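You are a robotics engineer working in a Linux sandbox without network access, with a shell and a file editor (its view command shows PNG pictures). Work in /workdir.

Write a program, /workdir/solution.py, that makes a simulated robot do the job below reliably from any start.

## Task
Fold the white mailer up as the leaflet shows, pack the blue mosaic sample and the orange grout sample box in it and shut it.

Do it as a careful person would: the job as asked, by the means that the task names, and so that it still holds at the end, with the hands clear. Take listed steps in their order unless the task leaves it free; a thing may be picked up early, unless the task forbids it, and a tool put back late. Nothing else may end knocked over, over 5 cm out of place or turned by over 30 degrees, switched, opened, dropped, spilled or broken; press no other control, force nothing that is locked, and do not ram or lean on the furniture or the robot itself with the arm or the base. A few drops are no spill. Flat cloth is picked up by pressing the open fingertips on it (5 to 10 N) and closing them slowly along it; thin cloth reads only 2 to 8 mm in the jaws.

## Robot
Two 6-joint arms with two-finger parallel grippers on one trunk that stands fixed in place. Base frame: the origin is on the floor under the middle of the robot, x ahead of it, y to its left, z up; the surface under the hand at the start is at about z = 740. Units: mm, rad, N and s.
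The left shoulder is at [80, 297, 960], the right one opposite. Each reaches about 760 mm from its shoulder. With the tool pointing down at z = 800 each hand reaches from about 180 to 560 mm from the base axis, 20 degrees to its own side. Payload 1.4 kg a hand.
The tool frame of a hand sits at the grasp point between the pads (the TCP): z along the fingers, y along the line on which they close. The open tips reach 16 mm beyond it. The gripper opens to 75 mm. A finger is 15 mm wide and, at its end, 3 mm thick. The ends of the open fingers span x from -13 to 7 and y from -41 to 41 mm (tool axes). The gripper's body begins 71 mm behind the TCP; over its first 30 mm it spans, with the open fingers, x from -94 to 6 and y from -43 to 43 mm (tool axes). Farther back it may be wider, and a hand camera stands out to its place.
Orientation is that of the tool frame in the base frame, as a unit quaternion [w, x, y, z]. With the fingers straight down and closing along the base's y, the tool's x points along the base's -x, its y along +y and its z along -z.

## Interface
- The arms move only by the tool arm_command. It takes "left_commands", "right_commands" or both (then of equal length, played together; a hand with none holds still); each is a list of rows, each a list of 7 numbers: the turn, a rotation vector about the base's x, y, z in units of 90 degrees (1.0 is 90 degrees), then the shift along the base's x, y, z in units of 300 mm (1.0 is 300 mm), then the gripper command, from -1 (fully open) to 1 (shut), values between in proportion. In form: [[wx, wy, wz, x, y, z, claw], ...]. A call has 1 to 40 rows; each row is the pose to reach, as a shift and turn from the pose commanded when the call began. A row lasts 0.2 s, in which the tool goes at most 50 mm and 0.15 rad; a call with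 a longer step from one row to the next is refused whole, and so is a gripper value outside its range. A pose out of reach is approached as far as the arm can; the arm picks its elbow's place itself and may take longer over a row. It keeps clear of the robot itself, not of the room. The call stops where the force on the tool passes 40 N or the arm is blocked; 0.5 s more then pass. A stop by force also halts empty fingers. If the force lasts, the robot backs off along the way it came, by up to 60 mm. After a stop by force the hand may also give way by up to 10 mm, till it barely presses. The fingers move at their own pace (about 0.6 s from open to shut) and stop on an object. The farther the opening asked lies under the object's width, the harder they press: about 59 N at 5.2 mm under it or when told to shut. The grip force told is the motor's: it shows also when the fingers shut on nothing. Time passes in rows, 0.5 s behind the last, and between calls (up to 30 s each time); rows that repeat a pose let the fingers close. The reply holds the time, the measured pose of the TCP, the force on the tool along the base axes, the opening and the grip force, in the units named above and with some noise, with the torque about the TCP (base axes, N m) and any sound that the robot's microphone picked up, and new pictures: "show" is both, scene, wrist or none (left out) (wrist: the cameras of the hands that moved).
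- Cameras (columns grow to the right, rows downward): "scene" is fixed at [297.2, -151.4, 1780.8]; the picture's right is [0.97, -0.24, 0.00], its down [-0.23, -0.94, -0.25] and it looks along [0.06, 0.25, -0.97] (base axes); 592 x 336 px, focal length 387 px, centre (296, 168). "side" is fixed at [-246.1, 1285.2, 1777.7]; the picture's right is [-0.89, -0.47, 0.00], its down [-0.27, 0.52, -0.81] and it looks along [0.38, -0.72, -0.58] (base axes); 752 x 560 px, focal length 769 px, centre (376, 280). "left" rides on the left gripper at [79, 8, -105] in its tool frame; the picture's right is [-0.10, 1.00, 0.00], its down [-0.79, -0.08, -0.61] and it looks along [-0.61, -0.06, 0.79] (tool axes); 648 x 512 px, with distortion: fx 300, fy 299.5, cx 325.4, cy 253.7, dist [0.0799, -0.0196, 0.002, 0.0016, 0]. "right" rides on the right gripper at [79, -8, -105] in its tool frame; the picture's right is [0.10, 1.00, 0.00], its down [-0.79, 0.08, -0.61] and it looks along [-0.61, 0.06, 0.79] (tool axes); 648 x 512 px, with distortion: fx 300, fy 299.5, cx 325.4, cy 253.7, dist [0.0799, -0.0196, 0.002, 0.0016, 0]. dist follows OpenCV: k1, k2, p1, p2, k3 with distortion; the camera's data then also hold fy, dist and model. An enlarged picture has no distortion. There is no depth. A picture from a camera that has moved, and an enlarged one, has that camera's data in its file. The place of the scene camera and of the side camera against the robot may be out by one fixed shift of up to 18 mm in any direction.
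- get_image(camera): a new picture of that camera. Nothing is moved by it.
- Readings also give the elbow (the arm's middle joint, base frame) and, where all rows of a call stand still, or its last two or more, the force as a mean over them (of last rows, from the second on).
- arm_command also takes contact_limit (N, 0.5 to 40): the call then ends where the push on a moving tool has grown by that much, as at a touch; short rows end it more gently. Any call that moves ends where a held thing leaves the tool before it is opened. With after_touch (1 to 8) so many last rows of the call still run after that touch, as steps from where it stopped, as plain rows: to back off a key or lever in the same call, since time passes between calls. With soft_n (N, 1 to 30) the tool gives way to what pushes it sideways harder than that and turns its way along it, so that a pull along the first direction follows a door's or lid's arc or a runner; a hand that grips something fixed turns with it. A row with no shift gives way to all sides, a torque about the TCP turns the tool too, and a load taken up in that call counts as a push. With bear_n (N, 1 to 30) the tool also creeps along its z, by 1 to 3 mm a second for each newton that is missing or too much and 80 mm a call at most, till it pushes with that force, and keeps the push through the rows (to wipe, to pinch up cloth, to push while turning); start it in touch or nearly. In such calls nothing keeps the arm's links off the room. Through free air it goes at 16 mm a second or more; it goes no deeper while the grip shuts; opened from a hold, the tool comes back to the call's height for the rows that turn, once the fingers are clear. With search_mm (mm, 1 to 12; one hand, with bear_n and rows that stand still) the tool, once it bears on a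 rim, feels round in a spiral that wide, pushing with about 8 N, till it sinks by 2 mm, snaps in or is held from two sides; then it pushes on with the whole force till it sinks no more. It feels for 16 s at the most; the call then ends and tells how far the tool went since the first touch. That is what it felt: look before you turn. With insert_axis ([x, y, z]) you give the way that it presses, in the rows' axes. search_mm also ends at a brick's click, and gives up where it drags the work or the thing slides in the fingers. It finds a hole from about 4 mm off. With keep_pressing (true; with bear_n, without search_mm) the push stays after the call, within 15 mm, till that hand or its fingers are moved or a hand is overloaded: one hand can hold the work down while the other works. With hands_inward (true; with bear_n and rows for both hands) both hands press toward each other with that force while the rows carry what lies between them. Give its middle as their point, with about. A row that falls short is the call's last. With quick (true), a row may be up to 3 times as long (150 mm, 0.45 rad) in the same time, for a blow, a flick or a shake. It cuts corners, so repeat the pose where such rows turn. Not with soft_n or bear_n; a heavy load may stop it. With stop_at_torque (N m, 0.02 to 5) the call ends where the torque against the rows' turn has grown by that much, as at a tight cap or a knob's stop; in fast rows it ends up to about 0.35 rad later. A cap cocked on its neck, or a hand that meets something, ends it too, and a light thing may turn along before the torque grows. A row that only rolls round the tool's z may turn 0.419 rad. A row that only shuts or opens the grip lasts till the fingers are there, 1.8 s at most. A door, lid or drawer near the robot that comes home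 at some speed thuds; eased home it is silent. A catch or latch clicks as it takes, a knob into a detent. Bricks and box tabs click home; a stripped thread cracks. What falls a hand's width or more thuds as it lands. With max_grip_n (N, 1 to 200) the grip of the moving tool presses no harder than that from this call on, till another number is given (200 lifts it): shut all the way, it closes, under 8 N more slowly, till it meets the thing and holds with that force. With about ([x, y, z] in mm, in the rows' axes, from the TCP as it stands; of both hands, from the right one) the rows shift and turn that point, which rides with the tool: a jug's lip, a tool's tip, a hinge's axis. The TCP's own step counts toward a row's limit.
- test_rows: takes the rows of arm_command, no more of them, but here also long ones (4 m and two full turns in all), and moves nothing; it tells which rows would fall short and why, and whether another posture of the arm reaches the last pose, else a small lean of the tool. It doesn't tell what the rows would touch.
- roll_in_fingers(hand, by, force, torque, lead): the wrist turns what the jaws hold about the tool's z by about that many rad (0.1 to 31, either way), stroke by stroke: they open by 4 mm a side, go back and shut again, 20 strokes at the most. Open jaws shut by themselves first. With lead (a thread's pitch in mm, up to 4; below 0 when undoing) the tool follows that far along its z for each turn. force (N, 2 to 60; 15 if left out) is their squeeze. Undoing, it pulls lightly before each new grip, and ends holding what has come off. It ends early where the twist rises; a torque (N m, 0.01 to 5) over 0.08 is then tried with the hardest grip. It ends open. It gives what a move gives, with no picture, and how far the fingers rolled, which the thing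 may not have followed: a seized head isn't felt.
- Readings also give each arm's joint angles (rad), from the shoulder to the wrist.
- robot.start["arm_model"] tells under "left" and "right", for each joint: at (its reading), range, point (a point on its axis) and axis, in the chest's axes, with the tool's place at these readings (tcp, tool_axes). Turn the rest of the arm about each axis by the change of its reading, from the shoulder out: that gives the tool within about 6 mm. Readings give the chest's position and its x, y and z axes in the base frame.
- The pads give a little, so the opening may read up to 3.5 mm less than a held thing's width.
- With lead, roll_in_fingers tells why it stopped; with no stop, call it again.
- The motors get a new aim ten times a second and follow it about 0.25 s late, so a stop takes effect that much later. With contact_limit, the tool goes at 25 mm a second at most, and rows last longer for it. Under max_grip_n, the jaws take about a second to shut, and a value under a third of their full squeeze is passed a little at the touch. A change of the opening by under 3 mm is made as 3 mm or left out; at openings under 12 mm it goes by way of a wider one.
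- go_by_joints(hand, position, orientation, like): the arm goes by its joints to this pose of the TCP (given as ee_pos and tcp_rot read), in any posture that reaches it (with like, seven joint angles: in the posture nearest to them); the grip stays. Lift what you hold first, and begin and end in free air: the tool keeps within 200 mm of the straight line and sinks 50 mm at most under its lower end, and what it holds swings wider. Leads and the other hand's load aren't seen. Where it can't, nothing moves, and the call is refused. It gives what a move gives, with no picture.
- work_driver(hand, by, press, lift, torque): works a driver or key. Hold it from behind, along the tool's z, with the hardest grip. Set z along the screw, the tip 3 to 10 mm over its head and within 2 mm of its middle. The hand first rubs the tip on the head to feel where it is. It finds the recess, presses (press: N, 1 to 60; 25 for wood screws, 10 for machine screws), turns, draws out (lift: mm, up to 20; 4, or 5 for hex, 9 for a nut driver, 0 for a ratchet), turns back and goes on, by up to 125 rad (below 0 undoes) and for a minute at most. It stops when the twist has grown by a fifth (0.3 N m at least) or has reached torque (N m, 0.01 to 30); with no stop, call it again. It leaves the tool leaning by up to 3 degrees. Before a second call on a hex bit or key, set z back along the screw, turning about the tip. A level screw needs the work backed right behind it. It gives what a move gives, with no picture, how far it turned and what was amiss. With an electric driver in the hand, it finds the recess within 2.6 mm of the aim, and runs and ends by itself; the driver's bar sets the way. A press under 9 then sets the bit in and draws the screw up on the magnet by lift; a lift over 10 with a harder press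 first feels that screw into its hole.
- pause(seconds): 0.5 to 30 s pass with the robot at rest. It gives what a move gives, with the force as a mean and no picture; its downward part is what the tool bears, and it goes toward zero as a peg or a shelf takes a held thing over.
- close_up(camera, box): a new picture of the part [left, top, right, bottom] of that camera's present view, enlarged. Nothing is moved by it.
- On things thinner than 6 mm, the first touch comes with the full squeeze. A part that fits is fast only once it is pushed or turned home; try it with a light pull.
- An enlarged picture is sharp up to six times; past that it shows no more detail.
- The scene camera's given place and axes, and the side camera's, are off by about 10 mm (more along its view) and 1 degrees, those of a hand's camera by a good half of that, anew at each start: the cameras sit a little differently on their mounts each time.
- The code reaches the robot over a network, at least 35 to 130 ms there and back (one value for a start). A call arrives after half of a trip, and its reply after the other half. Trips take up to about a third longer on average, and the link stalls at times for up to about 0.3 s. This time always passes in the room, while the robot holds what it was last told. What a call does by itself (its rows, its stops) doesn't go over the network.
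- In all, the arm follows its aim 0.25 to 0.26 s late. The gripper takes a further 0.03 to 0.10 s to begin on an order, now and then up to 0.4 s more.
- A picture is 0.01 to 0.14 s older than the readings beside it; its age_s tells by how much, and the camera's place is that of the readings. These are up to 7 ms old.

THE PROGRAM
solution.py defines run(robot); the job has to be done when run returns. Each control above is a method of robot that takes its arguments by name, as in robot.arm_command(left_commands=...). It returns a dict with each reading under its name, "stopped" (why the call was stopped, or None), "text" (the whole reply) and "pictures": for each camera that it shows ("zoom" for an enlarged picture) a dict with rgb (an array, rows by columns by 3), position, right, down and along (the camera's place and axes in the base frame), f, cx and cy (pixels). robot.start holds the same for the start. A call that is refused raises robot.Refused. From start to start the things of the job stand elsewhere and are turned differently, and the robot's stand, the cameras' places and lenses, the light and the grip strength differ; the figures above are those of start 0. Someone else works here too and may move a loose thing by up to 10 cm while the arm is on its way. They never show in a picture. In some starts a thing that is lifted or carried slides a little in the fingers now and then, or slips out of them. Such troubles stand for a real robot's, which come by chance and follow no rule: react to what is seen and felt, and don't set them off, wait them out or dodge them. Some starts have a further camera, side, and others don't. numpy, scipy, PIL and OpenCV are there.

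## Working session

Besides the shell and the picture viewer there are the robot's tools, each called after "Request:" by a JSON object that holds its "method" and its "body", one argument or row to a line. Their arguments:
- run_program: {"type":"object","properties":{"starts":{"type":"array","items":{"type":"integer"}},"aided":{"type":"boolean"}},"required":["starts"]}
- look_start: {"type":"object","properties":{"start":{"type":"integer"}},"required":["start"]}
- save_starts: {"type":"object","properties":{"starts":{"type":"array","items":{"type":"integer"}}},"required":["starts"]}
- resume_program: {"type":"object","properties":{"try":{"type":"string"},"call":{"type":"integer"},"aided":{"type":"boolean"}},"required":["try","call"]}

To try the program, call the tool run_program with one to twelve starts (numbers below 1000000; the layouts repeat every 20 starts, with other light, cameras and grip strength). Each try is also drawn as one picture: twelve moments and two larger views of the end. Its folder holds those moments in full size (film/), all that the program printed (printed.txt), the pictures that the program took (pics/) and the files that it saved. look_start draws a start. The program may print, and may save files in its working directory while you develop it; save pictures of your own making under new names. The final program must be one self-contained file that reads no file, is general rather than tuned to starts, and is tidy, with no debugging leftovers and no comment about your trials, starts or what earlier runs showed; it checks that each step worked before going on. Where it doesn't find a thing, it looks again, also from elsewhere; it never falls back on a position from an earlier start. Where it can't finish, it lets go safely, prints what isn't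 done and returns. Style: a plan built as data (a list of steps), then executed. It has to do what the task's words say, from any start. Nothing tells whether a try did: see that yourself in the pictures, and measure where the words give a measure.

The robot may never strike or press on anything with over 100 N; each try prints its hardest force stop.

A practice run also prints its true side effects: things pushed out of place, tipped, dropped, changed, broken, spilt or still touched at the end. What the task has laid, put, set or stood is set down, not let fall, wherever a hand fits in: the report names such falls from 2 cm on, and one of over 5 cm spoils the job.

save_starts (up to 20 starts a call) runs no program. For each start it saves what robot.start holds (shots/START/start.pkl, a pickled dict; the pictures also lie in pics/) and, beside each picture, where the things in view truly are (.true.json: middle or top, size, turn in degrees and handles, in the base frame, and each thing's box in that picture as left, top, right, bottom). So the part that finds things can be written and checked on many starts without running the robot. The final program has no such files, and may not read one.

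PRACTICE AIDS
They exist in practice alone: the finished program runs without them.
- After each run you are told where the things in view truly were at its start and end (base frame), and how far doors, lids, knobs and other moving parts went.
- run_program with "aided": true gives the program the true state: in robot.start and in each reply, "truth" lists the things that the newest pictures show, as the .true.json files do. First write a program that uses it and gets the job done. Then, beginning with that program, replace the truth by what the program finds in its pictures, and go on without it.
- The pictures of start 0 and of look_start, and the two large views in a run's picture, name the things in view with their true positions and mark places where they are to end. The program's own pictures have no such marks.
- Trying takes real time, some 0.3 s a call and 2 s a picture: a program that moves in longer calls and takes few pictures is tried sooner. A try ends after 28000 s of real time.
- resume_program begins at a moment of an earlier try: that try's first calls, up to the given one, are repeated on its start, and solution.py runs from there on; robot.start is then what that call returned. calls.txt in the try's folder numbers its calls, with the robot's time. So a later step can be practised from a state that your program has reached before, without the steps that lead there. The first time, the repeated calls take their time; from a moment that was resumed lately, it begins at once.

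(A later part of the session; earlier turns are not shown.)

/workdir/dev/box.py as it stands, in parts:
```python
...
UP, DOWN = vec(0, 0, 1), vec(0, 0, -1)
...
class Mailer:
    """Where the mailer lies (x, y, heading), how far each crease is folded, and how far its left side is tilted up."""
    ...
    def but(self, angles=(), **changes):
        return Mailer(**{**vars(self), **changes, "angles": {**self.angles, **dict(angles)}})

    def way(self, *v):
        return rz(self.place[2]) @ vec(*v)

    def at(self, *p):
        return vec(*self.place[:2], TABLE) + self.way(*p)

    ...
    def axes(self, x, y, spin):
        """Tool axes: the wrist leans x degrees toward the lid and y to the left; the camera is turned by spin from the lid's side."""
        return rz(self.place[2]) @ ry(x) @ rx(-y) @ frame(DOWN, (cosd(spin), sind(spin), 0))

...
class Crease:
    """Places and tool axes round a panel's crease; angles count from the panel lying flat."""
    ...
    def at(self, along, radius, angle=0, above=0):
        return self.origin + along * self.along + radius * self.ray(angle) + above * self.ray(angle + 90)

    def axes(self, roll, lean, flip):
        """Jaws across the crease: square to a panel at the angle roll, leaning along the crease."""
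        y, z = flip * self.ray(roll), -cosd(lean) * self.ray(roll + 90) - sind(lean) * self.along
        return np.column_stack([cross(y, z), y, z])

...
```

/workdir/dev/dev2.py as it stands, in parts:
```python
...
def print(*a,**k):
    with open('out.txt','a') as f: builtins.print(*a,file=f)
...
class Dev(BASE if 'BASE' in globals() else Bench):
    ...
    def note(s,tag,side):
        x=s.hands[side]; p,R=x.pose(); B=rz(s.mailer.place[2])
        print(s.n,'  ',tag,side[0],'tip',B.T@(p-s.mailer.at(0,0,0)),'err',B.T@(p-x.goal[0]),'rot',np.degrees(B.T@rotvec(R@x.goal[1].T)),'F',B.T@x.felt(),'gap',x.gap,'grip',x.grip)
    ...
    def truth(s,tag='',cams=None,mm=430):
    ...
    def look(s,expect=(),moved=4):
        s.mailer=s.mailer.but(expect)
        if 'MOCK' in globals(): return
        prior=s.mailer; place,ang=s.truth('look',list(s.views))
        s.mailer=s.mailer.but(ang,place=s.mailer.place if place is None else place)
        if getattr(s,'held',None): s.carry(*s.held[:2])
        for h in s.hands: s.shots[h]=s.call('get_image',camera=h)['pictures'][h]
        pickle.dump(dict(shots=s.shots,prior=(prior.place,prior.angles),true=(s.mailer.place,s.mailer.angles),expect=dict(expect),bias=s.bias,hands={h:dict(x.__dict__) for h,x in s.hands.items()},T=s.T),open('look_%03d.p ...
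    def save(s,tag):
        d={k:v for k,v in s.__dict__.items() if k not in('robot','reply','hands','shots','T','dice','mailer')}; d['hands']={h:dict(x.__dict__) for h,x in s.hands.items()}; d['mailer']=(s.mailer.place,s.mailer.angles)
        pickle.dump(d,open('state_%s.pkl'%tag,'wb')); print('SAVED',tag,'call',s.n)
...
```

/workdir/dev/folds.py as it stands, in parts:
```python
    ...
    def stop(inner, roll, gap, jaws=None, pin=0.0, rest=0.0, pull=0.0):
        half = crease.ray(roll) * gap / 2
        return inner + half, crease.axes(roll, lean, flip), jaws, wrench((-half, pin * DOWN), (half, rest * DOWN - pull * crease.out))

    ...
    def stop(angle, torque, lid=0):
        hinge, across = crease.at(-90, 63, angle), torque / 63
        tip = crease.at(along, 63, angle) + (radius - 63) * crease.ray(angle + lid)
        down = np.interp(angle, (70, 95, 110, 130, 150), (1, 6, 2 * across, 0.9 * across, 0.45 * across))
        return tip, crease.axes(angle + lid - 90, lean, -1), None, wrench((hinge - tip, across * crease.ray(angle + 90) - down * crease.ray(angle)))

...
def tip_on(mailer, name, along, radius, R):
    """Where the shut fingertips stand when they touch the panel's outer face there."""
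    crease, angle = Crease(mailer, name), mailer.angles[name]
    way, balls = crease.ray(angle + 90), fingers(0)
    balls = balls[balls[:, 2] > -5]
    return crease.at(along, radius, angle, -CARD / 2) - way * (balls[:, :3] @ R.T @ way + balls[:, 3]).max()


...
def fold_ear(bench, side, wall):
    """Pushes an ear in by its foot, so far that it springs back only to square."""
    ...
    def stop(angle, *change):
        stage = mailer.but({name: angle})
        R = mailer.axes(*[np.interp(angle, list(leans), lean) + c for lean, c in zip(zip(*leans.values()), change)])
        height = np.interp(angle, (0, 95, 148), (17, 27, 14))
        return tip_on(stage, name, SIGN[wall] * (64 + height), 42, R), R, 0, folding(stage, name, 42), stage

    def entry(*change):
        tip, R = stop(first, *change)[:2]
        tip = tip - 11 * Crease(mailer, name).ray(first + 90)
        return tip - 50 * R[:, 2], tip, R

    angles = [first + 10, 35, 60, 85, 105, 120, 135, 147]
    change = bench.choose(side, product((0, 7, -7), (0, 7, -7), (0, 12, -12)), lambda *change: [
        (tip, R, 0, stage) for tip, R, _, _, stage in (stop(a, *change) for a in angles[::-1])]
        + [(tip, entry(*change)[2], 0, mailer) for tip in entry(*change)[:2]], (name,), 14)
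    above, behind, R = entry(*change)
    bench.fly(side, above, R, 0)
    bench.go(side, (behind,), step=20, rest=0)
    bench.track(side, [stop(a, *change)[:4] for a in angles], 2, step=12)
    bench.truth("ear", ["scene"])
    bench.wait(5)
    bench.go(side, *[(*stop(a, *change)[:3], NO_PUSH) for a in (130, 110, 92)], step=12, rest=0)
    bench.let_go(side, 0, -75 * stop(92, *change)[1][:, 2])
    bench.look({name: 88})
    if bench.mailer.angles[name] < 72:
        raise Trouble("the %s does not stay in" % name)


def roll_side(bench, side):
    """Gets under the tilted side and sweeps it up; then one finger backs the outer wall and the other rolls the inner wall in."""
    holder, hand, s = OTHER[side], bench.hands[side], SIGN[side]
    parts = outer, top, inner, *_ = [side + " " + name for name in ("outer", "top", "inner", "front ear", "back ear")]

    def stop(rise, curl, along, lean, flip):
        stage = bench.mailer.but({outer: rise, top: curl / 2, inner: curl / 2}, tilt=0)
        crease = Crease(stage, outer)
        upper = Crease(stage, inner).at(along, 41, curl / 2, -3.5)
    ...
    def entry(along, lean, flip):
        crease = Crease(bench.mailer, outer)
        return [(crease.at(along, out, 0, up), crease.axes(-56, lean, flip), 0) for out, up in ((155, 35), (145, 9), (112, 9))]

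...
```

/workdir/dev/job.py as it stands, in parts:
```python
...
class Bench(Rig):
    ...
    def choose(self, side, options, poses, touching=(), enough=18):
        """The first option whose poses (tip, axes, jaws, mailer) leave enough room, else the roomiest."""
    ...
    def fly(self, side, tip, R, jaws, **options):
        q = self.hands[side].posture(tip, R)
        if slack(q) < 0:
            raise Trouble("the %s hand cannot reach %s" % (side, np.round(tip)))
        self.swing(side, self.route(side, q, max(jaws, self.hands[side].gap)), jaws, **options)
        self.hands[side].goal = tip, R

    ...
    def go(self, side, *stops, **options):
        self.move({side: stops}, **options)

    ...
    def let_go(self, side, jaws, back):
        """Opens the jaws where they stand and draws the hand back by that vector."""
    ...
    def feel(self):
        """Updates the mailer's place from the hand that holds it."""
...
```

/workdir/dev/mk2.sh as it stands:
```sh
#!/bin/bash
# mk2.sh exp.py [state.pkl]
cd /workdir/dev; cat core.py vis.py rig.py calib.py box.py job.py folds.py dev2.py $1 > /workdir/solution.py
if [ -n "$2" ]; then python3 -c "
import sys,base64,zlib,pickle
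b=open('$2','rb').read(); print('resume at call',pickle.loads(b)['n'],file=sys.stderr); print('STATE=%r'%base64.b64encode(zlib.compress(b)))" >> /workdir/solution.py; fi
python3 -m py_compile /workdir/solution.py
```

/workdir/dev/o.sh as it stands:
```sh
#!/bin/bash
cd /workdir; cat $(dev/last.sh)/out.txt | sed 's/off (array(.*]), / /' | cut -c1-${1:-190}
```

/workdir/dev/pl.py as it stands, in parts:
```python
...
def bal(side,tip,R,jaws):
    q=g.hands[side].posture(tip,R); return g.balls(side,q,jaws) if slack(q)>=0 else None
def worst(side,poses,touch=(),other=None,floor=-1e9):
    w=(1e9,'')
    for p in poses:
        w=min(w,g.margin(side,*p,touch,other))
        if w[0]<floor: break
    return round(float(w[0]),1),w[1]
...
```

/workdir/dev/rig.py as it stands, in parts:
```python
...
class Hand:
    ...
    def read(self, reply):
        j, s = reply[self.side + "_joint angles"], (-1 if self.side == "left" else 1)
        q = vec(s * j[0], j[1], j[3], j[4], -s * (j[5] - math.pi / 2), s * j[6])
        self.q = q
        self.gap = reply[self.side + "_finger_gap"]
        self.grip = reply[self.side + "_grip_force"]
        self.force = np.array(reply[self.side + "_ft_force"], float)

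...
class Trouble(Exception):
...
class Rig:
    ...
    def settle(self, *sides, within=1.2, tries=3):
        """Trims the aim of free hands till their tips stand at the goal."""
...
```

```bash
cd /workdir/dev; ./o.sh 230 | tail -50; grep -n "def raise_side" -A45 old/folds6.py; cat pl.py dp.py
```

```text
178 t=0 look box [397.5 222.4  -1.1]  741.0, 0) F=87.7 LBE=83.7 LFE=14.1 RBE=-18.1
   choose left 13 ('left back ear', (0, -7, 12))
183    track [-0.4  0.1 -0.6] l tip [-51.5 140.4  23.4] err [ 2.9 -0.9  2. ] rot [-0.1 -0.3  0.2] F [ 0.5 -0.9 -0.5] gap 0.0 grip 27.3
184    track [-0.4  0.1 -0.7] l tip [-46.8 138.5  23.5] err [ 0.1 -0.2  0.6] rot [-0.3  0.5  0.1] F [ 0.2 -1.3 -2.1] gap 0.0 grip 27.4
185    track [ 0.  -0.1 -0.5] l tip [-35.6 128.6  24.9] err [-3.4  1.2 -1.2] rot [ 0.3  1.  -0.3] F [ 0.8 -2.2 -1. ] gap 0.0 grip 28.4
186    track [ 0.1  0.4 -0.1] l tip [-24.8 107.8  28.7] err [-1.  -2.5 -0.4] rot [-0.5  0.2  0.1] F [ 0.5 -1.9 -0.9] gap 0.0 grip 27.5
187    track [0.4 0.7 0. ] l tip [-25.1  94.1  27.7] err [-2.4 -1.5 -0. ] rot [-0.6  0.4  0.2] F [ 0.  -2.1 -1.4] gap 0.0 grip 28.2
188    track [ 0.6  0.7 -0.2] l tip [-27.3  84.2  24.7] err [-2.  -0.3  0.7] rot [-0.4  0.1  0.2] F [-0.3 -2.3 -1.7] gap 0.0 grip 27.8
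189    track [ 1.   0.6 -0.3] l tip [-34.1  74.   20.6] err [-3.2 -0.5  0.5] rot [-0.3  0.7  0.1] F [-0.2 -2.  -1.7] gap 0.0 grip 27.6
190    track [ 1.2  0.5 -0.5] l tip [-38.3  67.9  17.1] err [-1.1  0.3  0.3] rot [-0.2  0.5  0.1] F [-0.3 -2.  -2.1] gap 0.0 grip 27.4
191 t=0 ear box [397.5 221.4  -1.2]  742.0, 0) B=79.3 F=87.7 LBE=83.7 LFE=146.0 RBE=-18.1
197 t=0 look box [397.5 221.4  -1.1]  741.0, 0) F=87.7 LBE=83.7 LFE=85.2 RBE=-18.1
SAVED e call 199
   choose left 18 ('table', (-8, -27, 1))
206 t=0 under box [403.5 220.4  -1.3]  759.0, 7) B=80.2 F=86.5 LBE=83.7 LFE=85.2 RBE=-17.9 RO=2.3 RT=3.9
208    track [ 0.  -0.4 -1.2] l tip [ -6.4 211.8  34.3] err [1.6 0.6 5.3] rot [-0.3  0.1  0.2] F [0.2 0.5 0.8] gap 0.0 grip 27.3
209 t=0  box [403.5 221.4  -1.4]  742.0, 0) B=81.0 F=86.2 LBE=83.6 LFE=85.2 RBE=-17.9
210    track [ 0.3  0.6 -1.2] l tip [-10.4 195.1  56.4] err [-2.4 -5.3  1.3] rot [-0.9  0.9  0.1] F [ 0.  -0.7  0.1] gap 0.0 grip 27.8
211 t=0  box [403.5 221.4  -1.4]  742.0, 0) F=86.1 LBE=83.6 LFE=85.2 RBE=-17.9
212    track [-0.2  0.8 -0.5] l tip [ -6.4 188.4  68.5] err [ 1.6  0.6 -2.6] rot [ 0.6 -0.3 -0.2] F [ 0.5 -0.5 -0. ] gap 15.0 grip 0.0
213 t=0  box [403.5 221.4  -1.4]  742.0, 0) F=86.1 LBE=83.6 LFE=85.2 RBE=-17.9
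214    track [-0.2  1.1 -0.3] l tip [ -8.5 169.7  80. ] err [-0.5 -1.  -0.9] rot [0.1 0.3 0. ] F [ 0.4 -0.6  0. ] gap 33.9 grip 0.0
215 t=0  box [403.5 222.4  -1.4]  742.0, 0) F=86.1 LBE=83.6 LFE=85.2 RBE=-17.9
216    track [-0.1  1.   0.2] l tip [ -8.9 152.6  82.1] err [-0.9  0.9 -2.2] rot [ 0.3  0.5 -0.1] F [ 1.  -1.  -0.2] gap 49.9 grip 0.0
217 t=0  box [403.5 222.4  -1.4]  742.0, 0) F=86.1 LBE=83.6 LFE=85.2 RBE=-17.9
218    track [-0.   1.   0.3] l tip [ -8.5 131.1  81.2] err [-0.5  0.  -0.7] rot [-0.   0.4 -0.2] F [ 1.4 -1.  -0.5] gap 67.0 grip 0.1
219 t=0  box [403.5 222.4  -1.4]  742.0, 0) F=86.1 LBE=83.6 LFE=85.2 RBE=-17.9
220    track [0.1 0.8 0.5] l tip [ -8.7 107.2  77.8] err [-0.7  0.9 -1.3] rot [ 0.4  0.4 -0.2] F [ 1.6 -1.4 -0.6] gap 70.1 grip 0.0
221 t=0  box [403.5 222.4  -1.4]  742.0, 0) F=86.1 LBE=83.6 LFE=85.2 RBE=-17.9
222    track [0.2 0.6 0.9] l tip [-8.6 98.6 72.4] err [-0.6  1.3 -2.1] rot [ 0.5  0.1 -0.2] F [ 1.5 -1.6 -0.7] gap 70.1 grip 0.0
223 t=0  box [403.5 222.4  -1.4]  742.0, 0) B=81.0 F=86.1 LBE=83.6 LFE=85.2
224    track [0.  1.7 1. ] l tip [-9.  82.7 69.4] err [-1.  -4.4  1.1] rot [-0.7  0.4 -0.1] F [ 0.2 -1.6 -0.2] gap 65.9 grip 0.0
225 t=0  box [403.5 222.4  -1.4]  742.0, 0) B=81.0 F=86.1 LBE=83.6 LFE=93.3
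226    track [0.  2.5 1.6] l tip [-10.5  80.4  62.1] err [-2.5 -3.5 -1.5] rot [-0.7  0.7 -0.1] F [ 0.3 -1.  -1.3] gap 62.1 grip 0.0
227 t=0  box [403.5 222.4  -1.4]  742.0, 0) B=81.0 F=86.1 LBE=83.6 LFE=92.6
228    track [0.2 2.5 1.6] l tip [-9.4 81.  57.7] err [-1.4 -0.9 -0.4] rot [-0.2  0.3  0.1] F [ 0.7 -1.1 -1.7] gap 57.9 grip 0.1
229 t=0  box [403.5 222.4  -1.4]  742.0, 0) B=81.0 F=86.1 LBE=83.6 LFE=89.0
230    track [0.2 2.5 1.7] l tip [-10.3  79.2  51.1] err [-2.3 -2.1 -1.4] rot [-0.4  0.4 -0. ] F [ 0.6 -0.5 -1.5] gap 53.0 grip 0.0
231 t=0  box [403.5 222.4  -1.4]  742.0, 0) B=81.0 F=86.1 LBE=83.6 LFE=89.1
232    track [0.5 2.5 1.3] l tip [-9.2 81.7 47.2] err [-1.2 -0.6  0.4] rot [-0.4  0.   0.1] F [ 1.4 -0.9 -3.3] gap 47.0 grip 0.0
233 t=0  box [403.5 222.4  -1.4]  742.0, 0) B=81.0 F=86.1 LBE=83.6 LFE=87.6
234    track [0.6 2.6 0.7] l tip [-6.6 83.7 43.4] err [ 1.4 -0.8  1.8] rot [-0.2 -0.6  0.3] F [ 0.5 -0.1 -1.3] gap 40.2 grip 0.1
235 t=0  box [403.5 222.4  -1.4]  742.0, 0) B=81.0 F=86.1 LBE=83.6 LFE=88.2
236    track [0.4 2.7 1. ] l tip [-8.  87.4 34.5] err [ 0.  -0.6 -0.5] rot [ 0.2 -0.   0. ] F [ 2.   0.3 -4.9] gap 33.1 grip 0.0
237 t=0  box [403.5 222.4  -1.4]  741.0, 0) B=81.0 F=86.1 LBE=83.6 LFE=87.5
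238    track [0.4 2.5 0.9] l tip [-6.8 93.3 29.1] err [1.2 0.9 0.7] rot [ 0.4 -0.3 -0. ] F [ 2.2  0.2 -4.9] gap 24.2 grip 0.1
239 t=0  box [403.5 222.4  -1.4]  742.0, 0) B=81.0 F=86.1 LBE=83.6 LFE=86.9
240    closed l tip [ -5.5 101.2  28.9] err [2.5 1.9 5.4] rot [ 0.2 -0.7  0.2] F [  3.4  -0.1 -10.5] gap 1.9 grip 58.7
242 t=0 closed box [403.5 222.4  -1.4]  742.0, 0) B=81.0 F=86.1 LBE=83.6 LFE=89.6
SAVED f call 242
260:def raise_side(bench, side):
261-    """Gets the fingers under the tilted side and sweeps it up; the leaning front wall lets its ear slide up the side."""
262-    holder, s = OTHER[side], SIGN[side]
263-    outer, top, inner = side + " outer", side + " top", side + " inner"
264-    ears = dict.fromkeys((side + " front ear", side + " back ear"), 88)
265-
266-    def course(lean, flip):
267-        R = Crease(bench.mailer, outer).axes(-56, lean, flip)
268-        for a in np.arange(20, 91, 10):
269-            mailer = bench.mailer.but({outer: a, **ears})
270-            depth = np.interp(a, (30, 70), (22, 50))
271-            tip, force = pushing(mailer, inner, 0, depth, R)
272-            yield tip, R, unit(force) * np.interp(a, (10, 40, 60, 90), (130, 260, 200, 170)) / (131 - depth), mailer
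273-
274-    flat = bench.feel().but({"front": 70})
275-    bench.go(holder, bench.holding(bench.mailer), bench.holding(flat.but(tilt=8 * s)), step=5, turn=2)
276-    bench.settle(holder)
277-    crease = Crease(bench.feel(), outer)
278-    option = bench.choose(side, product((-25, -32, -15, 0), FLIPS), lambda *option: [(tip, R, 0, m) for tip, R, _, m in list(course(*option))[::2]]
279-                          + [(crease.at(0, 155, 0, 35), crease.axes(-56, *option), 0, bench.mailer)], (outer, top, inner), 12)
280-    bench.mailer = bench.mailer.but(tilt=8 * s)
281-    bench.fly(side, crease.at(0, 155, 0, 35), crease.axes(-56, *option), 0)
282-    bench.go(side, (crease.at(0, 145, 0, 9),), (crease.at(0, 112, 0, 9),), step=12, rest=0)
283-    flat = bench.mailer = bench.mailer.but(tilt=0)
284-    bench.move({holder: [bench.holding(flat), bench.holding(flat, PIN)], side: [(None, None, None, UP)]}, step=5, turn=2)
285-    bench.feel()
286-    bench.track(side, [(tip, R, 0, force) for tip, R, force, _ in course(*option)], 4, step=12)
287-    bench.truth("outer", ["scene"])
288-    bench.wait(2)
289-    bench.let_go(side, 0, bench.mailer.way(0, 90 * s, 45))
290-    bench.look({outer: 50})
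291-    if bench.mailer.angles[outer] < 35:
292-        raise Trouble("the %s side does not stay up" % side)
# offline planning on the current code: exec(open('pl.py').read())
exec(''.join(open('/workdir/dev/'+f).read() for f in('core.py','vis.py','rig.py','calib.py','box.py','job.py','folds.py','draw.py')))
import pickle
np.set_printoptions(precision=1,suppress=True,linewidth=200)
class _F: start=pickle.load(open('/workdir/shots/3/start.pkl','rb'))
g=Bench(_F); g.leaflet=640
def bal(side,tip,R,jaws):
    q=g.hands[side].posture(tip,R); return g.balls(side,q,jaws) if slack(q)>=0 else None
def worst(side,poses,touch=(),other=None,floor=-1e9):
    w=(1e9,'')
    for p in poses:
        w=min(w,g.margin(side,*p,touch,other))
        if w[0]<floor: break
    return round(float(w[0]),1),w[1]
def pic(m,arms,az=150,el=28,text='',**k):
    return draw(m,{s:(g.hands[s].posture(t,R),j) for s,(t,R,j) in arms.items()},az,el,text=text,**k)
sh=lambda n:n.replace('left ','l ').replace('right ','r ')[:10]
def best(side,opts,poses,touch,other=None):
    b=(-999,'',None)
    for o in opts:
        r=worst(side,poses(*o),touch,other,b[0])
        if r[0]>b[0]: b=(*r,o)
    return b
E4=lambda e,sides=('left','right'):{a+' '+b+' ear':e for a in sides for b in('front','back')}
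exec(open('/workdir/dev/pl.py').read())
GRID=list(product(range(-60,61,15),range(-75,76,15),np.arange(67.5,293,22.5)))
def tip_on(m,name,along,radius,R,gap=0):
    c,a=Crease(m,name),m.angles[name]; way=c.ray(a+90); b=fingers(gap); b=b[b[:,2]>-5]
    return c.at(along,radius,a,-1.5)-way*((b[:,:3]@R.T)@way+b[:,3]).max()
def lead(m,name,tip,R,gap=0):
    b=fingers(gap); b=b[b[:,2]<-12]; return ((panel_distance(name,m.frames()[name],tip+b[:,:3]@R.T)-b[:,3])/-b[:,2]).min()
def dp(side,stages,touch,other=None,cap=18,grid=GRID,strict=None,show=True):
    """stages: list of (mailer, fn(R)->(tip,jaws)); strict: per stage name of panel where the tip must lead"""
    Rs=np.array([Mailer((0,0,0)).axes(*o) for o in grid]); D=np.degrees(np.arccos(np.clip((np.einsum('aij,bij->ab',Rs,Rs)-1)/2,-1,1)))
    T=np.where(D<33,0.002*D+1e-4*D*D,1e6); M=[]; W=[]
    for k,(m,fn) in enumerate(stages):
        fr=m.frames(); m.frames=lambda fr=fr:fr; row=[]; why=[]
        for R in Rs:
            R=rz(m.place[2])@R; tip,jaws=fn(R); v,w=g.margin(side,tip,R,jaws,m,touch,other)
            if v>-10 and strict and strict[k]:
                v,w=min((v,w),(14+150*lead(m,strict[k],tip,R,jaws),'lead'))
            row.append(v); why.append(w)
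        M.append(row); W.append(why)
    M=np.array(M); C=np.exp(np.clip((cap-M)/5,-1,12)); acc=C[0]; back=[]
    for c in C[1:]:
        t=acc[:,None]+T*10; back.append(t.argmin(0)); acc=t.min(0)+c
    p=[acc.argmin()]
    for b in back[::-1]: p.append(b[p[-1]])
    p=p[::-1]
    if show: print(' | '.join('%d,%d,%d:%.0f%s'%(*grid[i],M[k,i],'' if M[k,i]>=cap else sh(W[k][i])) for k,i in enumerate(p)))
    return [grid[i] for i in p]
def ear_stages(m,name,angles,h=16,r=45):
    sg=SIGN[name.split()[1]]
    return [(m.but({name:a}),lambda R,a=a:(tip_on(m.but({name:a}),name,sg*(64+h),r,R),0)) for a in angles]
```

```bash
cd /workdir; ls runs/055_start3 runs/055_start3/pics | tail -60; cat summ.py | head -30; python3 summ.py
```

```text
180_right.json
180_right.png
205_zoom.json
205_zoom.png
211_zoom.json
211_zoom.png
212_zoom.json
212_zoom.png
213_left.json
213_left.png
214_right.json
214_right.png
226_zoom.json
226_zoom.png
231_zoom.json
231_zoom.png
232_zoom.json
232_zoom.png
233_left.json
233_left.png
234_right.json
234_right.png
242_zoom.json
242_zoom.png
245_zoom.json
245_zoom.png
247_zoom.json
247_zoom.png
249_zoom.json
249_zoom.png
251_zoom.json
251_zoom.png
253_zoom.json
253_zoom.png
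255_zoom.json
255_zoom.png
258_zoom.json
258_zoom.png
260_zoom.json
260_zoom.png
262_zoom.json
262_zoom.png
264_zoom.json
264_zoom.png
266_zoom.json
266_zoom.png
268_zoom.json
268_zoom.png
270_zoom.json
270_zoom.png
272_zoom.json
272_zoom.png
274_zoom.json
274_zoom.png
276_zoom.json
276_zoom.png
278_zoom.json
278_zoom.png
279_zoom.json
279_zoom.png
import json,glob,pickle
for s in range(20):
    T={}
    for f in glob.glob(f'shots/{s}/pics/*.true.json'):
        for t in json.load(open(f))['things']: T[t['name']]=t
    d=pickle.load(open(f'shots/{s}/start.pkl','rb'))
    print(s,list(d['pictures']),d['left_ee_pos'],d['right_ee_pos'],d['chest position'])
    for n,t in T.items():
        if 'moves' in t or 'inside' in n: continue
        print('    ',n,t.get('centre'),t.get('size'),t.get('yaw'),t.get('foot_top_z'))
0 ['scene', 'right', 'left', 'side'] [296.6, 258.4, 952.2] [299.7, -402.0, 977.5] [-0.1, 0.1, 959.9]
     white mailer [315.0, 242.0, 741.0] [206.0, 128.0, 3.0] -88.0 [740.0, 743.0]
     blue mosaic sample [332.0, -121.0, 760.0] [105.0, 50.0, 17.0] -90.0 [752.0, 769.0]
     orange grout sample box [422.0, -124.0, 761.0] [90.0, 46.0, 18.0] -95.0 [752.0, 770.0]
     blue work shorts [414.0, -318.0, 772.0] None None None
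1 ['scene', 'right', 'left', 'side'] [367.2, 460.8, 952.1] [297.3, -257.9, 1019.6] [-0.1, -0.0, 960.0]
     white mailer [276.0, 66.0, 741.0] [206.0, 128.0, 3.0] -107.0 [740.0, 743.0]
     blue mosaic sample [261.0, -256.0, 760.0] [105.0, 50.0, 17.0] -86.0 [752.0, 769.0]
     orange grout sample box [351.0, -252.0, 761.0] [90.0, 46.0, 18.0] -91.0 [752.0, 770.0]
     sample board [306.0, -254.0, 746.0] [140.0, 180.0, 12.0] -88.0 [740.0, 752.0]
     blue work shorts [414.0, -468.0, 772.0] None None None
2 ['scene', 'right', 'left', 'side'] [297.0, 257.4, 1026.8] [273.4, -15.8, 954.5] [0.1, -0.1, 960.1]
     white mailer [301.0, 284.0, 741.0] [206.0, 128.0, 3.0] -82.0 [740.0, 743.0]
     blue mosaic sample [230.0, -182.0, 760.0] [105.0, 50.0, 17.0] -85.0 [752.0, 769.0]
     orange grout sample box [319.0, -177.0, 761.0] [90.0, 46.0, 18.0] -90.0 [752.0, 770.0]
     sample board [274.0, -180.0, 746.0] [140.0, 180.0, 12.0] -87.0 [740.0, 752.0]
3 ['scene', 'right', 'left', 'side'] [349.4, 181.5, 953.2] [333.7, -514.2, 952.7] [-0.2, -0.2, 960.0]
     white mailer [397.0, 145.0, 741.0] [206.0, 128.0, 3.0] -91.0 [740.0, 743.0]
     blue mosaic sample [439.0, -185.0, 760.0] [105.0, 50.0, 17.0] -83.0 [752.0, 769.0]
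     orange grout sample box [528.0, -176.0, 761.0] [90.0, 46.0, 18.0] -88.0 [752.0, 770.0]
     blue work shorts [514.0, -368.0, 772.0] None None None
4 ['scene', 'right', 'left', 'side'] [317.3, 237.1, 1009.7] [273.4, -18.9, 953.3] [-0.0, -0.0, 960.2]
     white mailer [266.0, 249.0, 741.0] [206.0, 128.0, 3.0] -121.0 [740.0, 743.0]
     blue mosaic sample [247.0, -142.0, 760.0] [105.0, 50.0, 17.0] -82.0 [752.0, 769.0]
     orange grout sample box [336.0, -133.0, 761.0] [90.0, 46.0, 18.0] -87.0 [752.0, 770.0]
     sample board [291.0, -138.0, 746.0] [140.0, 180.0, 12.0] -84.0 [740.0, 752.0]
5 ['scene', 'right', 'left', 'side'] [317.7, 235.4, 1027.2] [289.3, -427.0, 952.2] [-0.1, 0.1, 960.1]
     white mailer [371.0, 194.0, 741.0] [206.0, 128.0, 3.0] -67.0 [740.0, 743.0]
     blue mosaic sample [399.0, -114.0, 760.0] [105.0, 50.0, 17.0] -97.0 [752.0, 769.0]
     orange grout sample box [487.0, -128.0, 761.0] [90.0, 46.0, 18.0] -102.0 [752.0, 770.0]
     blue work shorts [464.0, -318.0, 772.0] None None None
6 ['scene', 'right', 'left', 'side'] [313.0, 119.0, 952.9] [337.1, -511.4, 954.3] [0.1, 0.1, 959.9]
     white mailer [389.0, 150.0, 741.0] [206.0, 128.0, 3.0] -96.0 [740.0, 743.0]
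     blue mosaic sample [403.0, -182.0, 760.0] [105.0, 50.0, 17.0] -83.0 [752.0, 769.0]
     orange grout sample box [493.0, -174.0, 761.0] [90.0, 46.0, 18.0] -88.0 [752.0, 770.0]
     blue work shorts [514.0, -368.0, 772.0] None None None
7 ['scene', 'right', 'left', 'side'] [328.9, 291.9, 1022.2] [301.3, -399.4, 950.9] [-0.0, 0.2, 960.1]
     white mailer [251.0, 242.0, 741.0] [206.0, 128.0, 3.0] -83.0 [740.0, 743.0]
     blue mosaic sample [348.0, -136.0, 760.0] [105.0, 50.0, 17.0] -85.0 [752.0, 769.0]
     orange grout sample box [438.0, -131.0, 761.0] [90.0, 46.0, 18.0] -90.0 [752.0, 770.0]
     blue work shorts [414.0, -318.0, 772.0] None None None
8 ['scene', 'right', 'left', 'side'] [262.5, 81.4, 1006.8] [278.4, -574.0, 953.3] [0.0, -0.0, 960.0]
     white mailer [324.0, 68.0, 741.0] [206.0, 128.0, 3.0] -110.0 [740.0, 743.0]
     blue mosaic sample [354.0, -271.0, 760.0] [105.0, 50.0, 17.0] -98.0 [752.0, 769.0]
     orange grout sample box [442.0, -286.0, 761.0] [90.0, 46.0, 18.0] -103.0 [752.0, 770.0]
     blue work shorts [464.0, -468.0, 772.0] None None None
9 ['scene', 'right', 'left', 'side'] [263.3, 77.5, 991.3] [334.2, -208.6, 990.5] [0.0, 0.2, 960.0]
     white mailer [342.0, 97.0, 741.0] [206.0, 128.0, 3.0] -71.0 [740.0, 743.0]
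     blue mosaic sample [369.0, -217.0, 760.0] [105.0, 50.0, 17.0] -94.0 [752.0, 769.0]
     orange grout sample box [459.0, -226.0, 761.0] [90.0, 46.0, 18.0] -99.0 [752.0, 770.0]
     sample board [414.0, -222.0, 746.0] [140.0, 180.0, 12.0] -96.0 [740.0, 752.0]
10 ['scene', 'right', 'left', 'side'] [255.9, 474.4, 1013.9] [272.6, -454.9, 952.2] [0.1, -0.1, 960.0]
     white mailer [465.0, 157.0, 741.0] [206.0, 128.0, 3.0] -61.0 [740.0, 743.0]
     blue mosaic sample [429.0, -174.0, 760.0] [105.0, 50.0, 17.0] -90.0 [752.0, 769.0]
     orange grout sample box [519.0, -177.0, 761.0] [90.0, 46.0, 18.0] -95.0 [752.0, 770.0]
     blue work shorts [564.0, -368.0, 772.0] None None None
     sample board [474.0, -176.0, 746.0] [140.0, 180.0, 12.0] -92.0 [740.0, 752.0]
11 ['scene', 'right', 'left', 'side'] [359.1, 164.1, 953.7] [271.6, -450.1, 1002.4] [0.2, 0.0, 960.0]
     white mailer [405.0, 163.0, 741.0] [206.0, 128.0, 3.0] -104.0 [740.0, 743.0]
     blue mosaic sample [350.0, -187.0, 760.0] [105.0, 50.0, 17.0] -86.0 [752.0, 769.0]
     orange grout sample box [440.0, -184.0, 761.0] [90.0, 46.0, 18.0] -91.0 [752.0, 770.0]
12 ['scene', 'right', 'left', 'side'] [324.2, 225.5, 991.0] [285.7, -425.1, 995.3] [-0.0, -0.1, 959.9]
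     white mailer [446.0, 212.0, 741.0] [206.0, 128.0, 3.0] -95.0 [740.0, 743.0]
     blue mosaic sample [388.0, -138.0, 760.0] [105.0, 50.0, 17.0] -77.0 [752.0, 769.0]
     orange grout sample box [477.0, -121.0, 761.0] [90.0, 46.0, 18.0] -82.0 [752.0, 770.0]
     blue work shorts [514.0, -318.0, 772.0] None None None
13 ['scene', 'right', 'left', 'side'] [313.9, 239.1, 1013.0] [286.1, -427.0, 951.0] [0.0, -0.1, 960.0]
     white mailer [264.0, 191.0, 741.0] [206.0, 128.0, 3.0] -72.0 [740.0, 743.0]
     blue mosaic sample [299.0, -178.0, 760.0] [105.0, 50.0, 17.0] -70.0 [752.0, 769.0]
     orange grout sample box [384.0, -149.0, 761.0] [90.0, 46.0, 18.0] -75.0 [752.0, 770.0]
     blue work shorts [364.0, -368.0, 772.0] None None None
14 ['scene', 'right', 'left', 'side'] [294.4, 157.4, 1015.7] [314.1, -114.6, 994.9] [0.0, 0.2, 959.9]
     white mailer [304.0, 182.0, 741.0] [206.0, 128.0, 3.0] -85.0 [740.0, 743.0]
     blue mosaic sample [355.0, -173.0, 760.0] [105.0, 50.0, 17.0] -93.0 [752.0, 769.0]
     orange grout sample box [445.0, -180.0, 761.0] [90.0, 46.0, 18.0] -98.0 [752.0, 770.0]
     sample board [400.0, -177.0, 746.0] [140.0, 180.0, 12.0] -95.0 [740.0, 752.0]
15 ['scene', 'right', 'left', 'side'] [255.8, 92.7, 1012.4] [285.2, -173.1, 990.1] [0.2, 0.0, 960.1]
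     white mailer [312.0, 68.0, 741.0] [206.0, 128.0, 3.0] -103.0 [740.0, 743.0]
     blue mosaic sample [464.0, -223.0, 760.0] [105.0, 50.0, 17.0] 78.0 [752.0, 769.0]
     orange grout sample box [376.0, -202.0, 761.0] [90.0, 46.0, 18.0] 73.0 [752.0, 770.0]
     sample board [420.0, -212.0, 746.0] [140.0, 180.0, 12.0] 76.0 [740.0, 752.0]
16 ['scene', 'right', 'left', 'side'] [316.1, 112.1, 953.3] [308.1, -131.0, 1004.4] [0.0, -0.1, 959.9]
     white mailer [376.0, 143.0, 741.0] [206.0, 128.0, 3.0] -67.0 [740.0, 743.0]
     blue mosaic sample [381.0, -189.0, 760.0] [105.0, 50.0, 17.0] -85.0 [752.0, 769.0]
     orange grout sample box [471.0, -185.0, 761.0] [90.0, 46.0, 18.0] -90.0 [752.0, 770.0]
     sample board [426.0, -187.0, 746.0] [140.0, 180.0, 12.0] -87.0 [740.0, 752.0]
17 ['scene', 'right', 'left', 'side'] [287.2, 171.1, 1003.7] [270.8, -37.8, 954.5] [-0.1, -0.1, 960.0]
     white mailer [296.0, 219.0, 741.0] [206.0, 128.0, 3.0] -84.0 [740.0, 743.0]
     blue mosaic sample [244.0, -138.0, 760.0] [105.0, 50.0, 17.0] 162.0 [752.0, 769.0]
     orange grout sample box [213.0, -222.0, 761.0] [90.0, 46.0, 18.0] 157.0 [752.0, 770.0]
     sample board [228.0, -180.0, 746.0] [140.0, 180.0, 12.0] 160.0 [740.0, 752.0]
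18 ['scene', 'right', 'left', 'side'] [259.7, 88.3, 1017.4] [368.6, -239.1, 953.0] [0.0, 0.1, 960.0]
     white mailer [309.0, 86.0, 741.0] [206.0, 128.0, 3.0] -120.0 [740.0, 743.0]
     blue mosaic sample [268.0, -221.0, 760.0] [105.0, 50.0, 17.0] -90.0 [752.0, 769.0]
     orange grout sample box [358.0, -224.0, 761.0] [90.0, 46.0, 18.0] -95.0 [752.0, 770.0]
     sample board [313.0, -222.0, 746.0] [140.0, 180.0, 12.0] -92.0 [740.0, 752.0]
     blue work shorts [414.0, -418.0, 772.0] None None None
19 ['scene', 'right', 'left', 'side'] [322.7, 227.5, 952.4] [281.7, -433.3, 952.0] [-0.0, -0.0, 960.1]
     white mailer [346.0, 182.0, 741.0] [206.0, 128.0, 3.0] -97.0 [740.0, 743.0]
     blue mosaic sample [400.0, -155.0, 760.0] [105.0, 50.0, 17.0] 89.0 [752.0, 769.0]
     orange grout sample box [310.0, -150.0, 761.0] [90.0, 46.0, 18.0] 84.0 [752.0, 770.0]
     blue work shorts [464.0, -368.0, 772.0] None None None
```

```bash
cd /workdir/dev
cat > /tmp/a1.py <<'E'
exec(open('/workdir/dev/pl.py').read())
m=Mailer((395,225,0),{'back':82,'front':88,'left back ear':90,'left front ear':90,'lid':-4,'right back ear':-18})
c=Crease(m,'front'); other=bal('right',c.at(-68,33,88),c.axes(-2,-40,1),3)
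if other is None: other=bal('right',c.at(-68,33,88),c.axes(-2,-40,-1),3)
for along,rad in ((90,45),(90,35),(85,50)):
  def poses(x,y,sp):
    R=m.axes(x,y,sp)
    for a in (76,94):
        s=m.but({'back':a}); yield tip_on(s,'back',along,rad,R),R,0,s
    s=m.but({'back':76}); t=tip_on(s,'back',along,rad,R)+m.way(8,0,0)
    yield t-55*R[:,2],R,0,s
  res=sorted(((worst('left',poses(*o),('back',),other),o) for o in product((0,10,20,30),(35,45,55,65),range(90,300,15))),reverse=True)[:6]
  print(along,rad,res)
E
python3 /tmp/a1.py
```

```text
90 45 [((-12.8, 'left back ear'), (0, 45, 285)), ((-13.3, 'left back ear'), (0, 45, 255)), ((-14.8, 'left wing'), (0, 35, 225)), ((-15.3, 'left wing'), (0, 35, 210)), ((-15.3, 'left back ear'), (0, 45, 270)), ((-16.4, 'left wing'), (0, 35, 240))]
90 35 [((-13.0, 'left back ear'), (0, 45, 285)), ((-13.3, 'left back ear'), (0, 45, 255)), ((-14.2, 'left wing'), (0, 35, 210)), ((-14.8, 'left wing'), (0, 45, 150)), ((-15.6, 'left back ear'), (0, 45, 270)), ((-16.0, 'left wing'), (0, 35, 195))]
85 50 [((-13.7, 'left wing'), (0, 45, 255)), ((-15.4, 'left wing'), (0, 35, 225)), ((-16.3, 'left wing'), (0, 45, 270)), ((-16.6, 'left wing'), (0, 35, 255)), ((-17.1, 'left wing'), (0, 45, 285)), ((-17.2, 'left wing'), (0, 35, 240))]
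```

```bash
cd /workdir; grep -E "box \[|SAVED" runs/054_start3/out.txt | tail -8 | cut -c1-200; grep -E "box \[|SAVED|track" runs/055_start3/out.txt | head -32 | cut -c1-200; awk 'NR%12==0' runs/055_start3/calls.txt | cut -c1-100 | tail -16
```

```text
94 t=0  box [430.5 278.4 -12.1] off (array([-2. ,  2. ,  0.8]), 743.0, 1) B=131.6 LBE=5.1 L=-5.1
96 t=0  box [430.5 278.4 -12.1] off (array([-2. ,  2. ,  0.8]), 743.0, 1) B=136.8 RBE=-2.7
98 t=0  box [429.5 278.4 -11.5] off (array([-3. ,  2. ,  1.4]), 742.0, 0) B=141.1 LBE=-8.2 L=3.2 RBE=-8.5
100 t=0  box [430.5 278.4 -11.6] off (array([-2. ,  2. ,  1.3]), 741.0, 0) B=144.9 LBE=-17.6 L=4.3 RBE=-17.0 RW=2.5
102 t=0 held box [430.5 278.4 -11.4] off (array([-2. ,  2. ,  1.5]), 741.0, 0) B=151.4 LBE=-39.6 L=-2.3 RBE=-39.6
104 t=0  box [428.5 278.4 -10.2] off (array([-4. ,  2. ,  2.7]), 744.0, 1) B=87.1 LBE=-17.8 RBE=-18.1 RW=2.7
108 t=0 look box [428.5 278.4 -10. ] off (array([-4. ,  2. ,  2.9]), 741.0, 0) B=87.0 RBE=-18.1
SAVED b call 110
132 t=0 look box [428.5 279.4 -10.2] off (array([ 0. ,  1. , -0.2]), 741.0, 0) B=86.9 LBE=-17.8 LFE=17.2
147 t=0 look box [404.5 236.4  11.7] off (array([4.5, 1.4, 1.7]), 742.0, 1) B=84.5 F=44.0 LBE=-17.8 LFE=17.9
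SAVED c call 149
SAVED d call 161
164    track [0.1 0.1 0.5] l tip [ 78.4 140.3  14.7] err [-1.2 -0.1 -2.4] rot [0.2 0.3 0.2] F [-0.8  1.1  0.9] gap 0.0 grip 27.8
165    track [-0.2  0.   0.4] l tip [ 50.1 139.7  24.3] err [1.9 0.9 0.5] rot [-0.2 -0.4  0.2] F [-0.7  0.2  1.1] gap 0.0 grip 27.9
166    track [-0.2 -0.1  0.3] l tip [ 34.3 127.6  28.4] err [0.8 0.6 0.5] rot [-0.  -0.1  0.3] F [-0.5 -1.9 -0.8] gap 0.0 grip 27.7
167    track [-0.1  0.3  0.4] l tip [ 23.7 107.7  31.3] err [-1.7 -2.4  0.1] rot [-0.5  0.4  0.1] F [ 0.1 -1.9 -0.3] gap 0.0 grip 27.5
168    track [-0.3  0.7  0.7] l tip [25.2 93.1 29.5] err [ 0.6 -1.4 -0.5] rot [-0.3  0.2 -0.1] F [ 0.8 -1.5 -0.9] gap 0.0 grip 28.2
169    track [-0.6  0.8 -0. ] l tip [30.8 82.3 29.6] err [ 3.3 -0.6  3.6] rot [-0.3 -0.6 -0.2] F [ 1.4 -1.6 -0.2] gap 0.0 grip 27.8
170    track [-0.7  0.6 -0.4] l tip [35.6 73.5 23.2] err [1.7 0.9 1.5] rot [ 0.1 -0.4  0.2] F [ 1.3 -1.7 -0.4] gap 0.0 grip 27.9
171    track [-0.8  0.2 -0.2] l tip [40.4 69.  17.5] err [ 1.1  2.1 -0.7] rot [0.6 0.1 0.2] F [ 2.1 -2.  -0.4] gap 0.0 grip 27.4
172 t=0 ear box [397.5 222.4  -1.2] off (array([ 1.8,  0. , -0.9]), 742.0, 0) B=79.3 F=87.7 LBE=144.0 LFE=14.1
178 t=0 look box [397.5 222.4  -1.1] off (array([ 1.8,  0. , -0.9]), 741.0, 0) F=87.7 LBE=83.7 LFE=14.1 RBE=-18.1
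183    track [-0.4  0.1 -0.6] l tip [-51.5 140.4  23.4] err [ 2.9 -0.9  2. ] rot [-0.1 -0.3  0.2] F [ 0.5 -0.9 -0.5] gap 0.0 grip 27.3
184    track [-0.4  0.1 -0.7] l tip [-46.8 138.5  23.5] err [ 0.1 -0.2  0.6] rot [-0.3  0.5  0.1] F [ 0.2 -1.3 -2.1] gap 0.0 grip 27.4
185    track [ 0.  -0.1 -0.5] l tip [-35.6 128.6  24.9] err [-3.4  1.2 -1.2] rot [ 0.3  1.  -0.3] F [ 0.8 -2.2 -1. ] gap 0.0 grip 28.4
186    track [ 0.1  0.4 -0.1] l tip [-24.8 107.8  28.7] err [-1.  -2.5 -0.4] rot [-0.5  0.2  0.1] F [ 0.5 -1.9 -0.9] gap 0.0 grip 27.5
187    track [0.4 0.7 0. ] l tip [-25.1  94.1  27.7] err [-2.4 -1.5 -0. ] rot [-0.6  0.4  0.2] F [ 0.  -2.1 -1.4] gap 0.0 grip 28.2
188    track [ 0.6  0.7 -0.2] l tip [-27.3  84.2  24.7] err [-2.  -0.3  0.7] rot [-0.4  0.1  0.2] F [-0.3 -2.3 -1.7] gap 0.0 grip 27.8
189    track [ 1.   0.6 -0.3] l tip [-34.1  74.   20.6] err [-3.2 -0.5  0.5] rot [-0.3  0.7  0.1] F [-0.2 -2.  -1.7] gap 0.0 grip 27.6
190    track [ 1.2  0.5 -0.5] l tip [-38.3  67.9  17.1] err [-1.1  0.3  0.3] rot [-0.2  0.5  0.1] F [-0.3 -2.  -2.1] gap 0.0 grip 27.4
191 t=0 ear box [397.5 221.4  -1.2] off (array([ 0. , -1. , -0.1]), 742.0, 0) B=79.3 F=87.7 LBE=83.7 LFE=146.0 RBE=-18.1
197 t=0 look box [397.5 221.4  -1.1] off (array([ 0., -1.,  0.]), 741.0, 0) F=87.7 LBE=83.7 LFE=85.2 RBE=-18.1
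SAVED e call 199
206 t=0 under box [403.5 220.4  -1.3] off (array([ 3.3, -1.3, -0.3]), 759.0, 7) B=80.2 F=86.5 LBE=83.7 LFE=85.2 RBE=-17.9 RO=2.3 RT=3.9
208    track [ 0.  -0.4 -1.2] l tip [ -6.4 211.8  34.3] err [1.6 0.6 5.3] rot [-0.3  0.1  0.2] F [0.2 0.5 0.8] gap 0.0 grip 27.3
209 t=0  box [403.5 221.4  -1.4] off (array([ 2.1, -1.2, -0.2]), 742.0, 0) B=81.0 F=86.2 LBE=83.6 LFE=85.2 RBE=-17.9
210    track [ 0.3  0.6 -1.2] l tip [-10.4 195.1  56.4] err [-2.4 -5.3  1.3] rot [-0.9  0.9  0.1] F [ 0.  -0.7  0.1] gap 0.0 grip 27.8
211 t=0  box [403.5 221.4  -1.4] off (array([ 2.1, -1.2, -0.2]), 742.0, 0) F=86.1 LBE=83.6 LFE=85.2 RBE=-17.9
212    track [-0.2  0.8 -0.5] l tip [ -6.4 188.4  68.5] err [ 1.6  0.6 -2.6] rot [ 0.6 -0.3 -0.2] F [ 0.5 -0.5 -0. ] gap 15.0 grip 0.0
213 t=0  box [403.5 221.4  -1.4] off (array([ 2.1, -1.2, -0.2]), 742.0, 0) F=86.1 LBE=83.6 LFE=85.2 RBE=-17.9
60 120.0 s arm_command
72 132.7 s arm_command
84 143.1 s arm_command
96 155.9 s close_up
108 173.6 s close_up
120 188.8 s arm_command
132 209.2 s close_up
144 228.2 s arm_command
156 250.0 s arm_command
168 265.4 s arm_command
180 278.8 s get_image
192 295.9 s pause
204 309.9 s arm_command
216 319.8 s arm_command
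228 326.3 s arm_command
240 334.2 s arm_command
```

```bash
cd /workdir/dev; python3 - <<'E'
s=open('folds.py').read()
s=s.replace("""        crease = Crease(bench.mailer, outer)
        return [(crease.at(along, out, 0, up), crease.axes(-56, lean, flip), 0) for out, up in ((155, 35), (145, 9), (112, 9))]""",
"""        crease = Crease(flat, outer)
        return [(crease.at(along, out, 0, up), crease.axes(-56, lean, flip), 0) for out, up in ((155, 35), (145, 9), (110, 9))]""")
s=s.replace("angles = [first + 10, 35, 60, 85, 105, 120, 135, 147]","angles = [first + 10, 35, 60, 85, 105, 122, 138, 150, 155]")
s=s.replace("height = np.interp(angle, (0, 95, 148), (17, 27, 14))","height = np.interp(angle, (0, 95, 150), (17, 27, 14))")
s=s.replace("for a in (130, 110, 92)], step=12, rest=0)\n    bench.let_go(side, 0, -75 * stop(92, *change)[1][:, 2])\n    bench.look({name: 88})",
"for a in (135, 115, 95)], step=12, rest=0)\n    bench.let_go(side, 0, -75 * stop(95, *change)[1][:, 2])\n    bench.look({name: 91})")
s=s.replace('''def roll_side(''','''def stand_back_wall(bench):
    """Presses the left back ear down by its top edge, which draws the back wall upright."""
    side, name, mailer = "left", "left back ear", bench.feel()
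    first, last = (Crease(mailer.but({"back": a}), name).at(123, 28, mailer.angles[name]) for a in (mailer.angles["back"], 93))
    R = mailer.axes(*bench.choose(side, product((-20, -27), (0, 8), (270, 260)), lambda *option: [
        (last, mailer.axes(*option), 0, mailer.but({"back": 93}))], (name,), 14))
    bench.fly(side, first + 25 * UP, R, 0)
    bench.go(side, (first + 4 * UP,), step=20)
    bench.settle(side)
    bench.go(side, (first, None, None, DOWN), (last, None, None, mailer.way(-1.2, 0, -3)), step=4, rest=2)
    bench.note("stood", side); bench.truth("stood", ["scene"])
    bench.let_go(side, 0, mailer.way(-12, 0, 40))
    bench.look({"back": 89})
    if bench.mailer.angles["back"] < 84:
        raise Trouble("the back wall does not stand upright")


def roll_side(''')
open('folds.py','w').write(s)
E
cat > x1.py <<'E'
def exp(g):
    fold_ear(g,'left','back'); fold_ear(g,'left','front'); stand_back_wall(g); g.save('e')
    g.verbose=True
    roll_side(g,'left'); g.save('f')
E
./mk2.sh x1.py ../runs/055_start3/state_d.pkl; cat dry2.py
```

```text
# dry run of solution.py on an ideal robot. dry2.py [-v] [-d] [layout numbers]  (-d draws /tmp/m.png at each note)
import sys,os,importlib.util,numpy as np,time,pickle,json,glob
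os.makedirs('/tmp/dry',exist_ok=True); os.chdir('/tmp/dry')
sp=importlib.util.spec_from_file_location('solution','/workdir/solution.py'); S=importlib.util.module_from_spec(sp); sp.loader.exec_module(S); S.MOCK=True
exec(open('/workdir/dev/draw.py').read(),S.__dict__)
class Fake:
    start={}
    def __getattr__(s,n): return lambda **k: {'text':'','stopped':None,'pictures':{}}
class Any(float):
    __lt__=__gt__=__le__=__ge__=lambda s,o: s.ok
def send(g,aims,**o):
    g.n+=1; n=max(map(len,aims.values())); last={s:h.aim for s,h in g.hands.items()}; wp=wh=99; g.secs=getattr(g,'secs',0)+.6
    for k in range(n):
        nxt={s:(aims[s][min(k,len(aims[s])-1)][0] if s in aims else last[s]) for s in last}
        g.secs+=.2*max(S.rows_between(s,last[s],nxt[s]) for s in aims)
        m=1+int(max(np.abs(nxt[s]-last[s]).max() for s in last)/0.08)
        for t in np.arange(1,m+1)/m:
            B={s:S.arm_balls(s,last[s]+t*(nxt[s]-last[s]),g.hands[s].gap) for s in last}; a,b=B.values()
            wp=min(wp,min((S.block_distance(B[s][:,:3],(-100,-450,795),(160,450,860))-B[s][:,3]).min() for s in aims))
            wh=min(wh,(S.cdist(a[:,:3],b[:,:3])-a[:,None,3]-b[None,:,3]).min())
        last=nxt
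    if wp<15 or wh<12: S.print('!! call',g.n,'platform %.0f hands %.0f'%(wp,wh))
    for s,a in aims.items():
        h=g.hands[s]; h.aim,h.jaws=a[-1]; h.gap=max(h.jaws,0); h.q=h.posture(*h.goal); h.aim=h.q.copy(); h.grip=12
        if h.jaws<=0:
            who=[f.function for f in __import__('inspect').stack(0)]; h.gap=next((v for k,v in S.MOCKGAP.items() if k in who),0); h.grip=50
def touch(g,side,way,far,*a,**k):
    h=g.hands[side]; g.move({side:[(h.goal[0]+way*min(far,6),None)]}); return True
S.Rig.send=send; S.Rig.touch=touch
if not hasattr(S,'MOCKGAP'): S.MOCKGAP={}
S.MOCKGAP={'raise_wall':55,'take_wall':2.5,'turn_wall':2.5,'pin':2.5,'hold_back':2.5,'roll_side':9,'pack':48,'shift':9,'hold_side':9,'bend_back_wall':2.5,**S.MOCKGAP}
ims=[]; note=S.Dev.note
def note2(g,tag,side):
    if '-v' in sys.argv: note(g,tag,side)
    if '-d' in sys.argv: ims.append(S.draw(g.mailer,{s:(h.q,h.gap) for s,h in g.hands.items()},*getattr(S,'VIEW',(150,28)),size=380,text=tag))
S.Dev.note=note2
for n in [int(a) for a in sys.argv[1:] if a[0]!='-'] or [3]:
    if os.path.exists('out.txt'): os.remove('out.txt')
    F=Fake(); F.start=pickle.load(open(f'/workdir/shots/{n}/start.pkl','rb'))
    F.start['truth']=[t for f in glob.glob(f'/workdir/shots/{n}/pics/*.true.json') for t in json.load(open(f))['things']]
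    if hasattr(S,'STATE'): sys.modules['solution']=S
    t=time.time(); S.run(F); o=open('out.txt').read() if os.path.exists('out.txt') else ''
    if '-v' in sys.argv: print(o)
    else:
        ch=[l.split() for l in o.split('\n') if l.startswith('   choose')]
        print(n,'%.0fs'%(time.time()-t),' '.join(c[2]+(':'+''.join(c[3:5])[2:9].strip("',(") if int(c[2])<8 else '') for c in ch),[l for l in o.split('\n') if l.startswith('!!') or 'Error' in l or 'Trouble:' in l])
if ims: S.sheet(ims[-20:],5 if len(ims)>8 else 4)resume at call 161
```

```bash
cd /workdir/dev; python3 dry2.py
```

```text
3 2s 12 11 15 18 []
```

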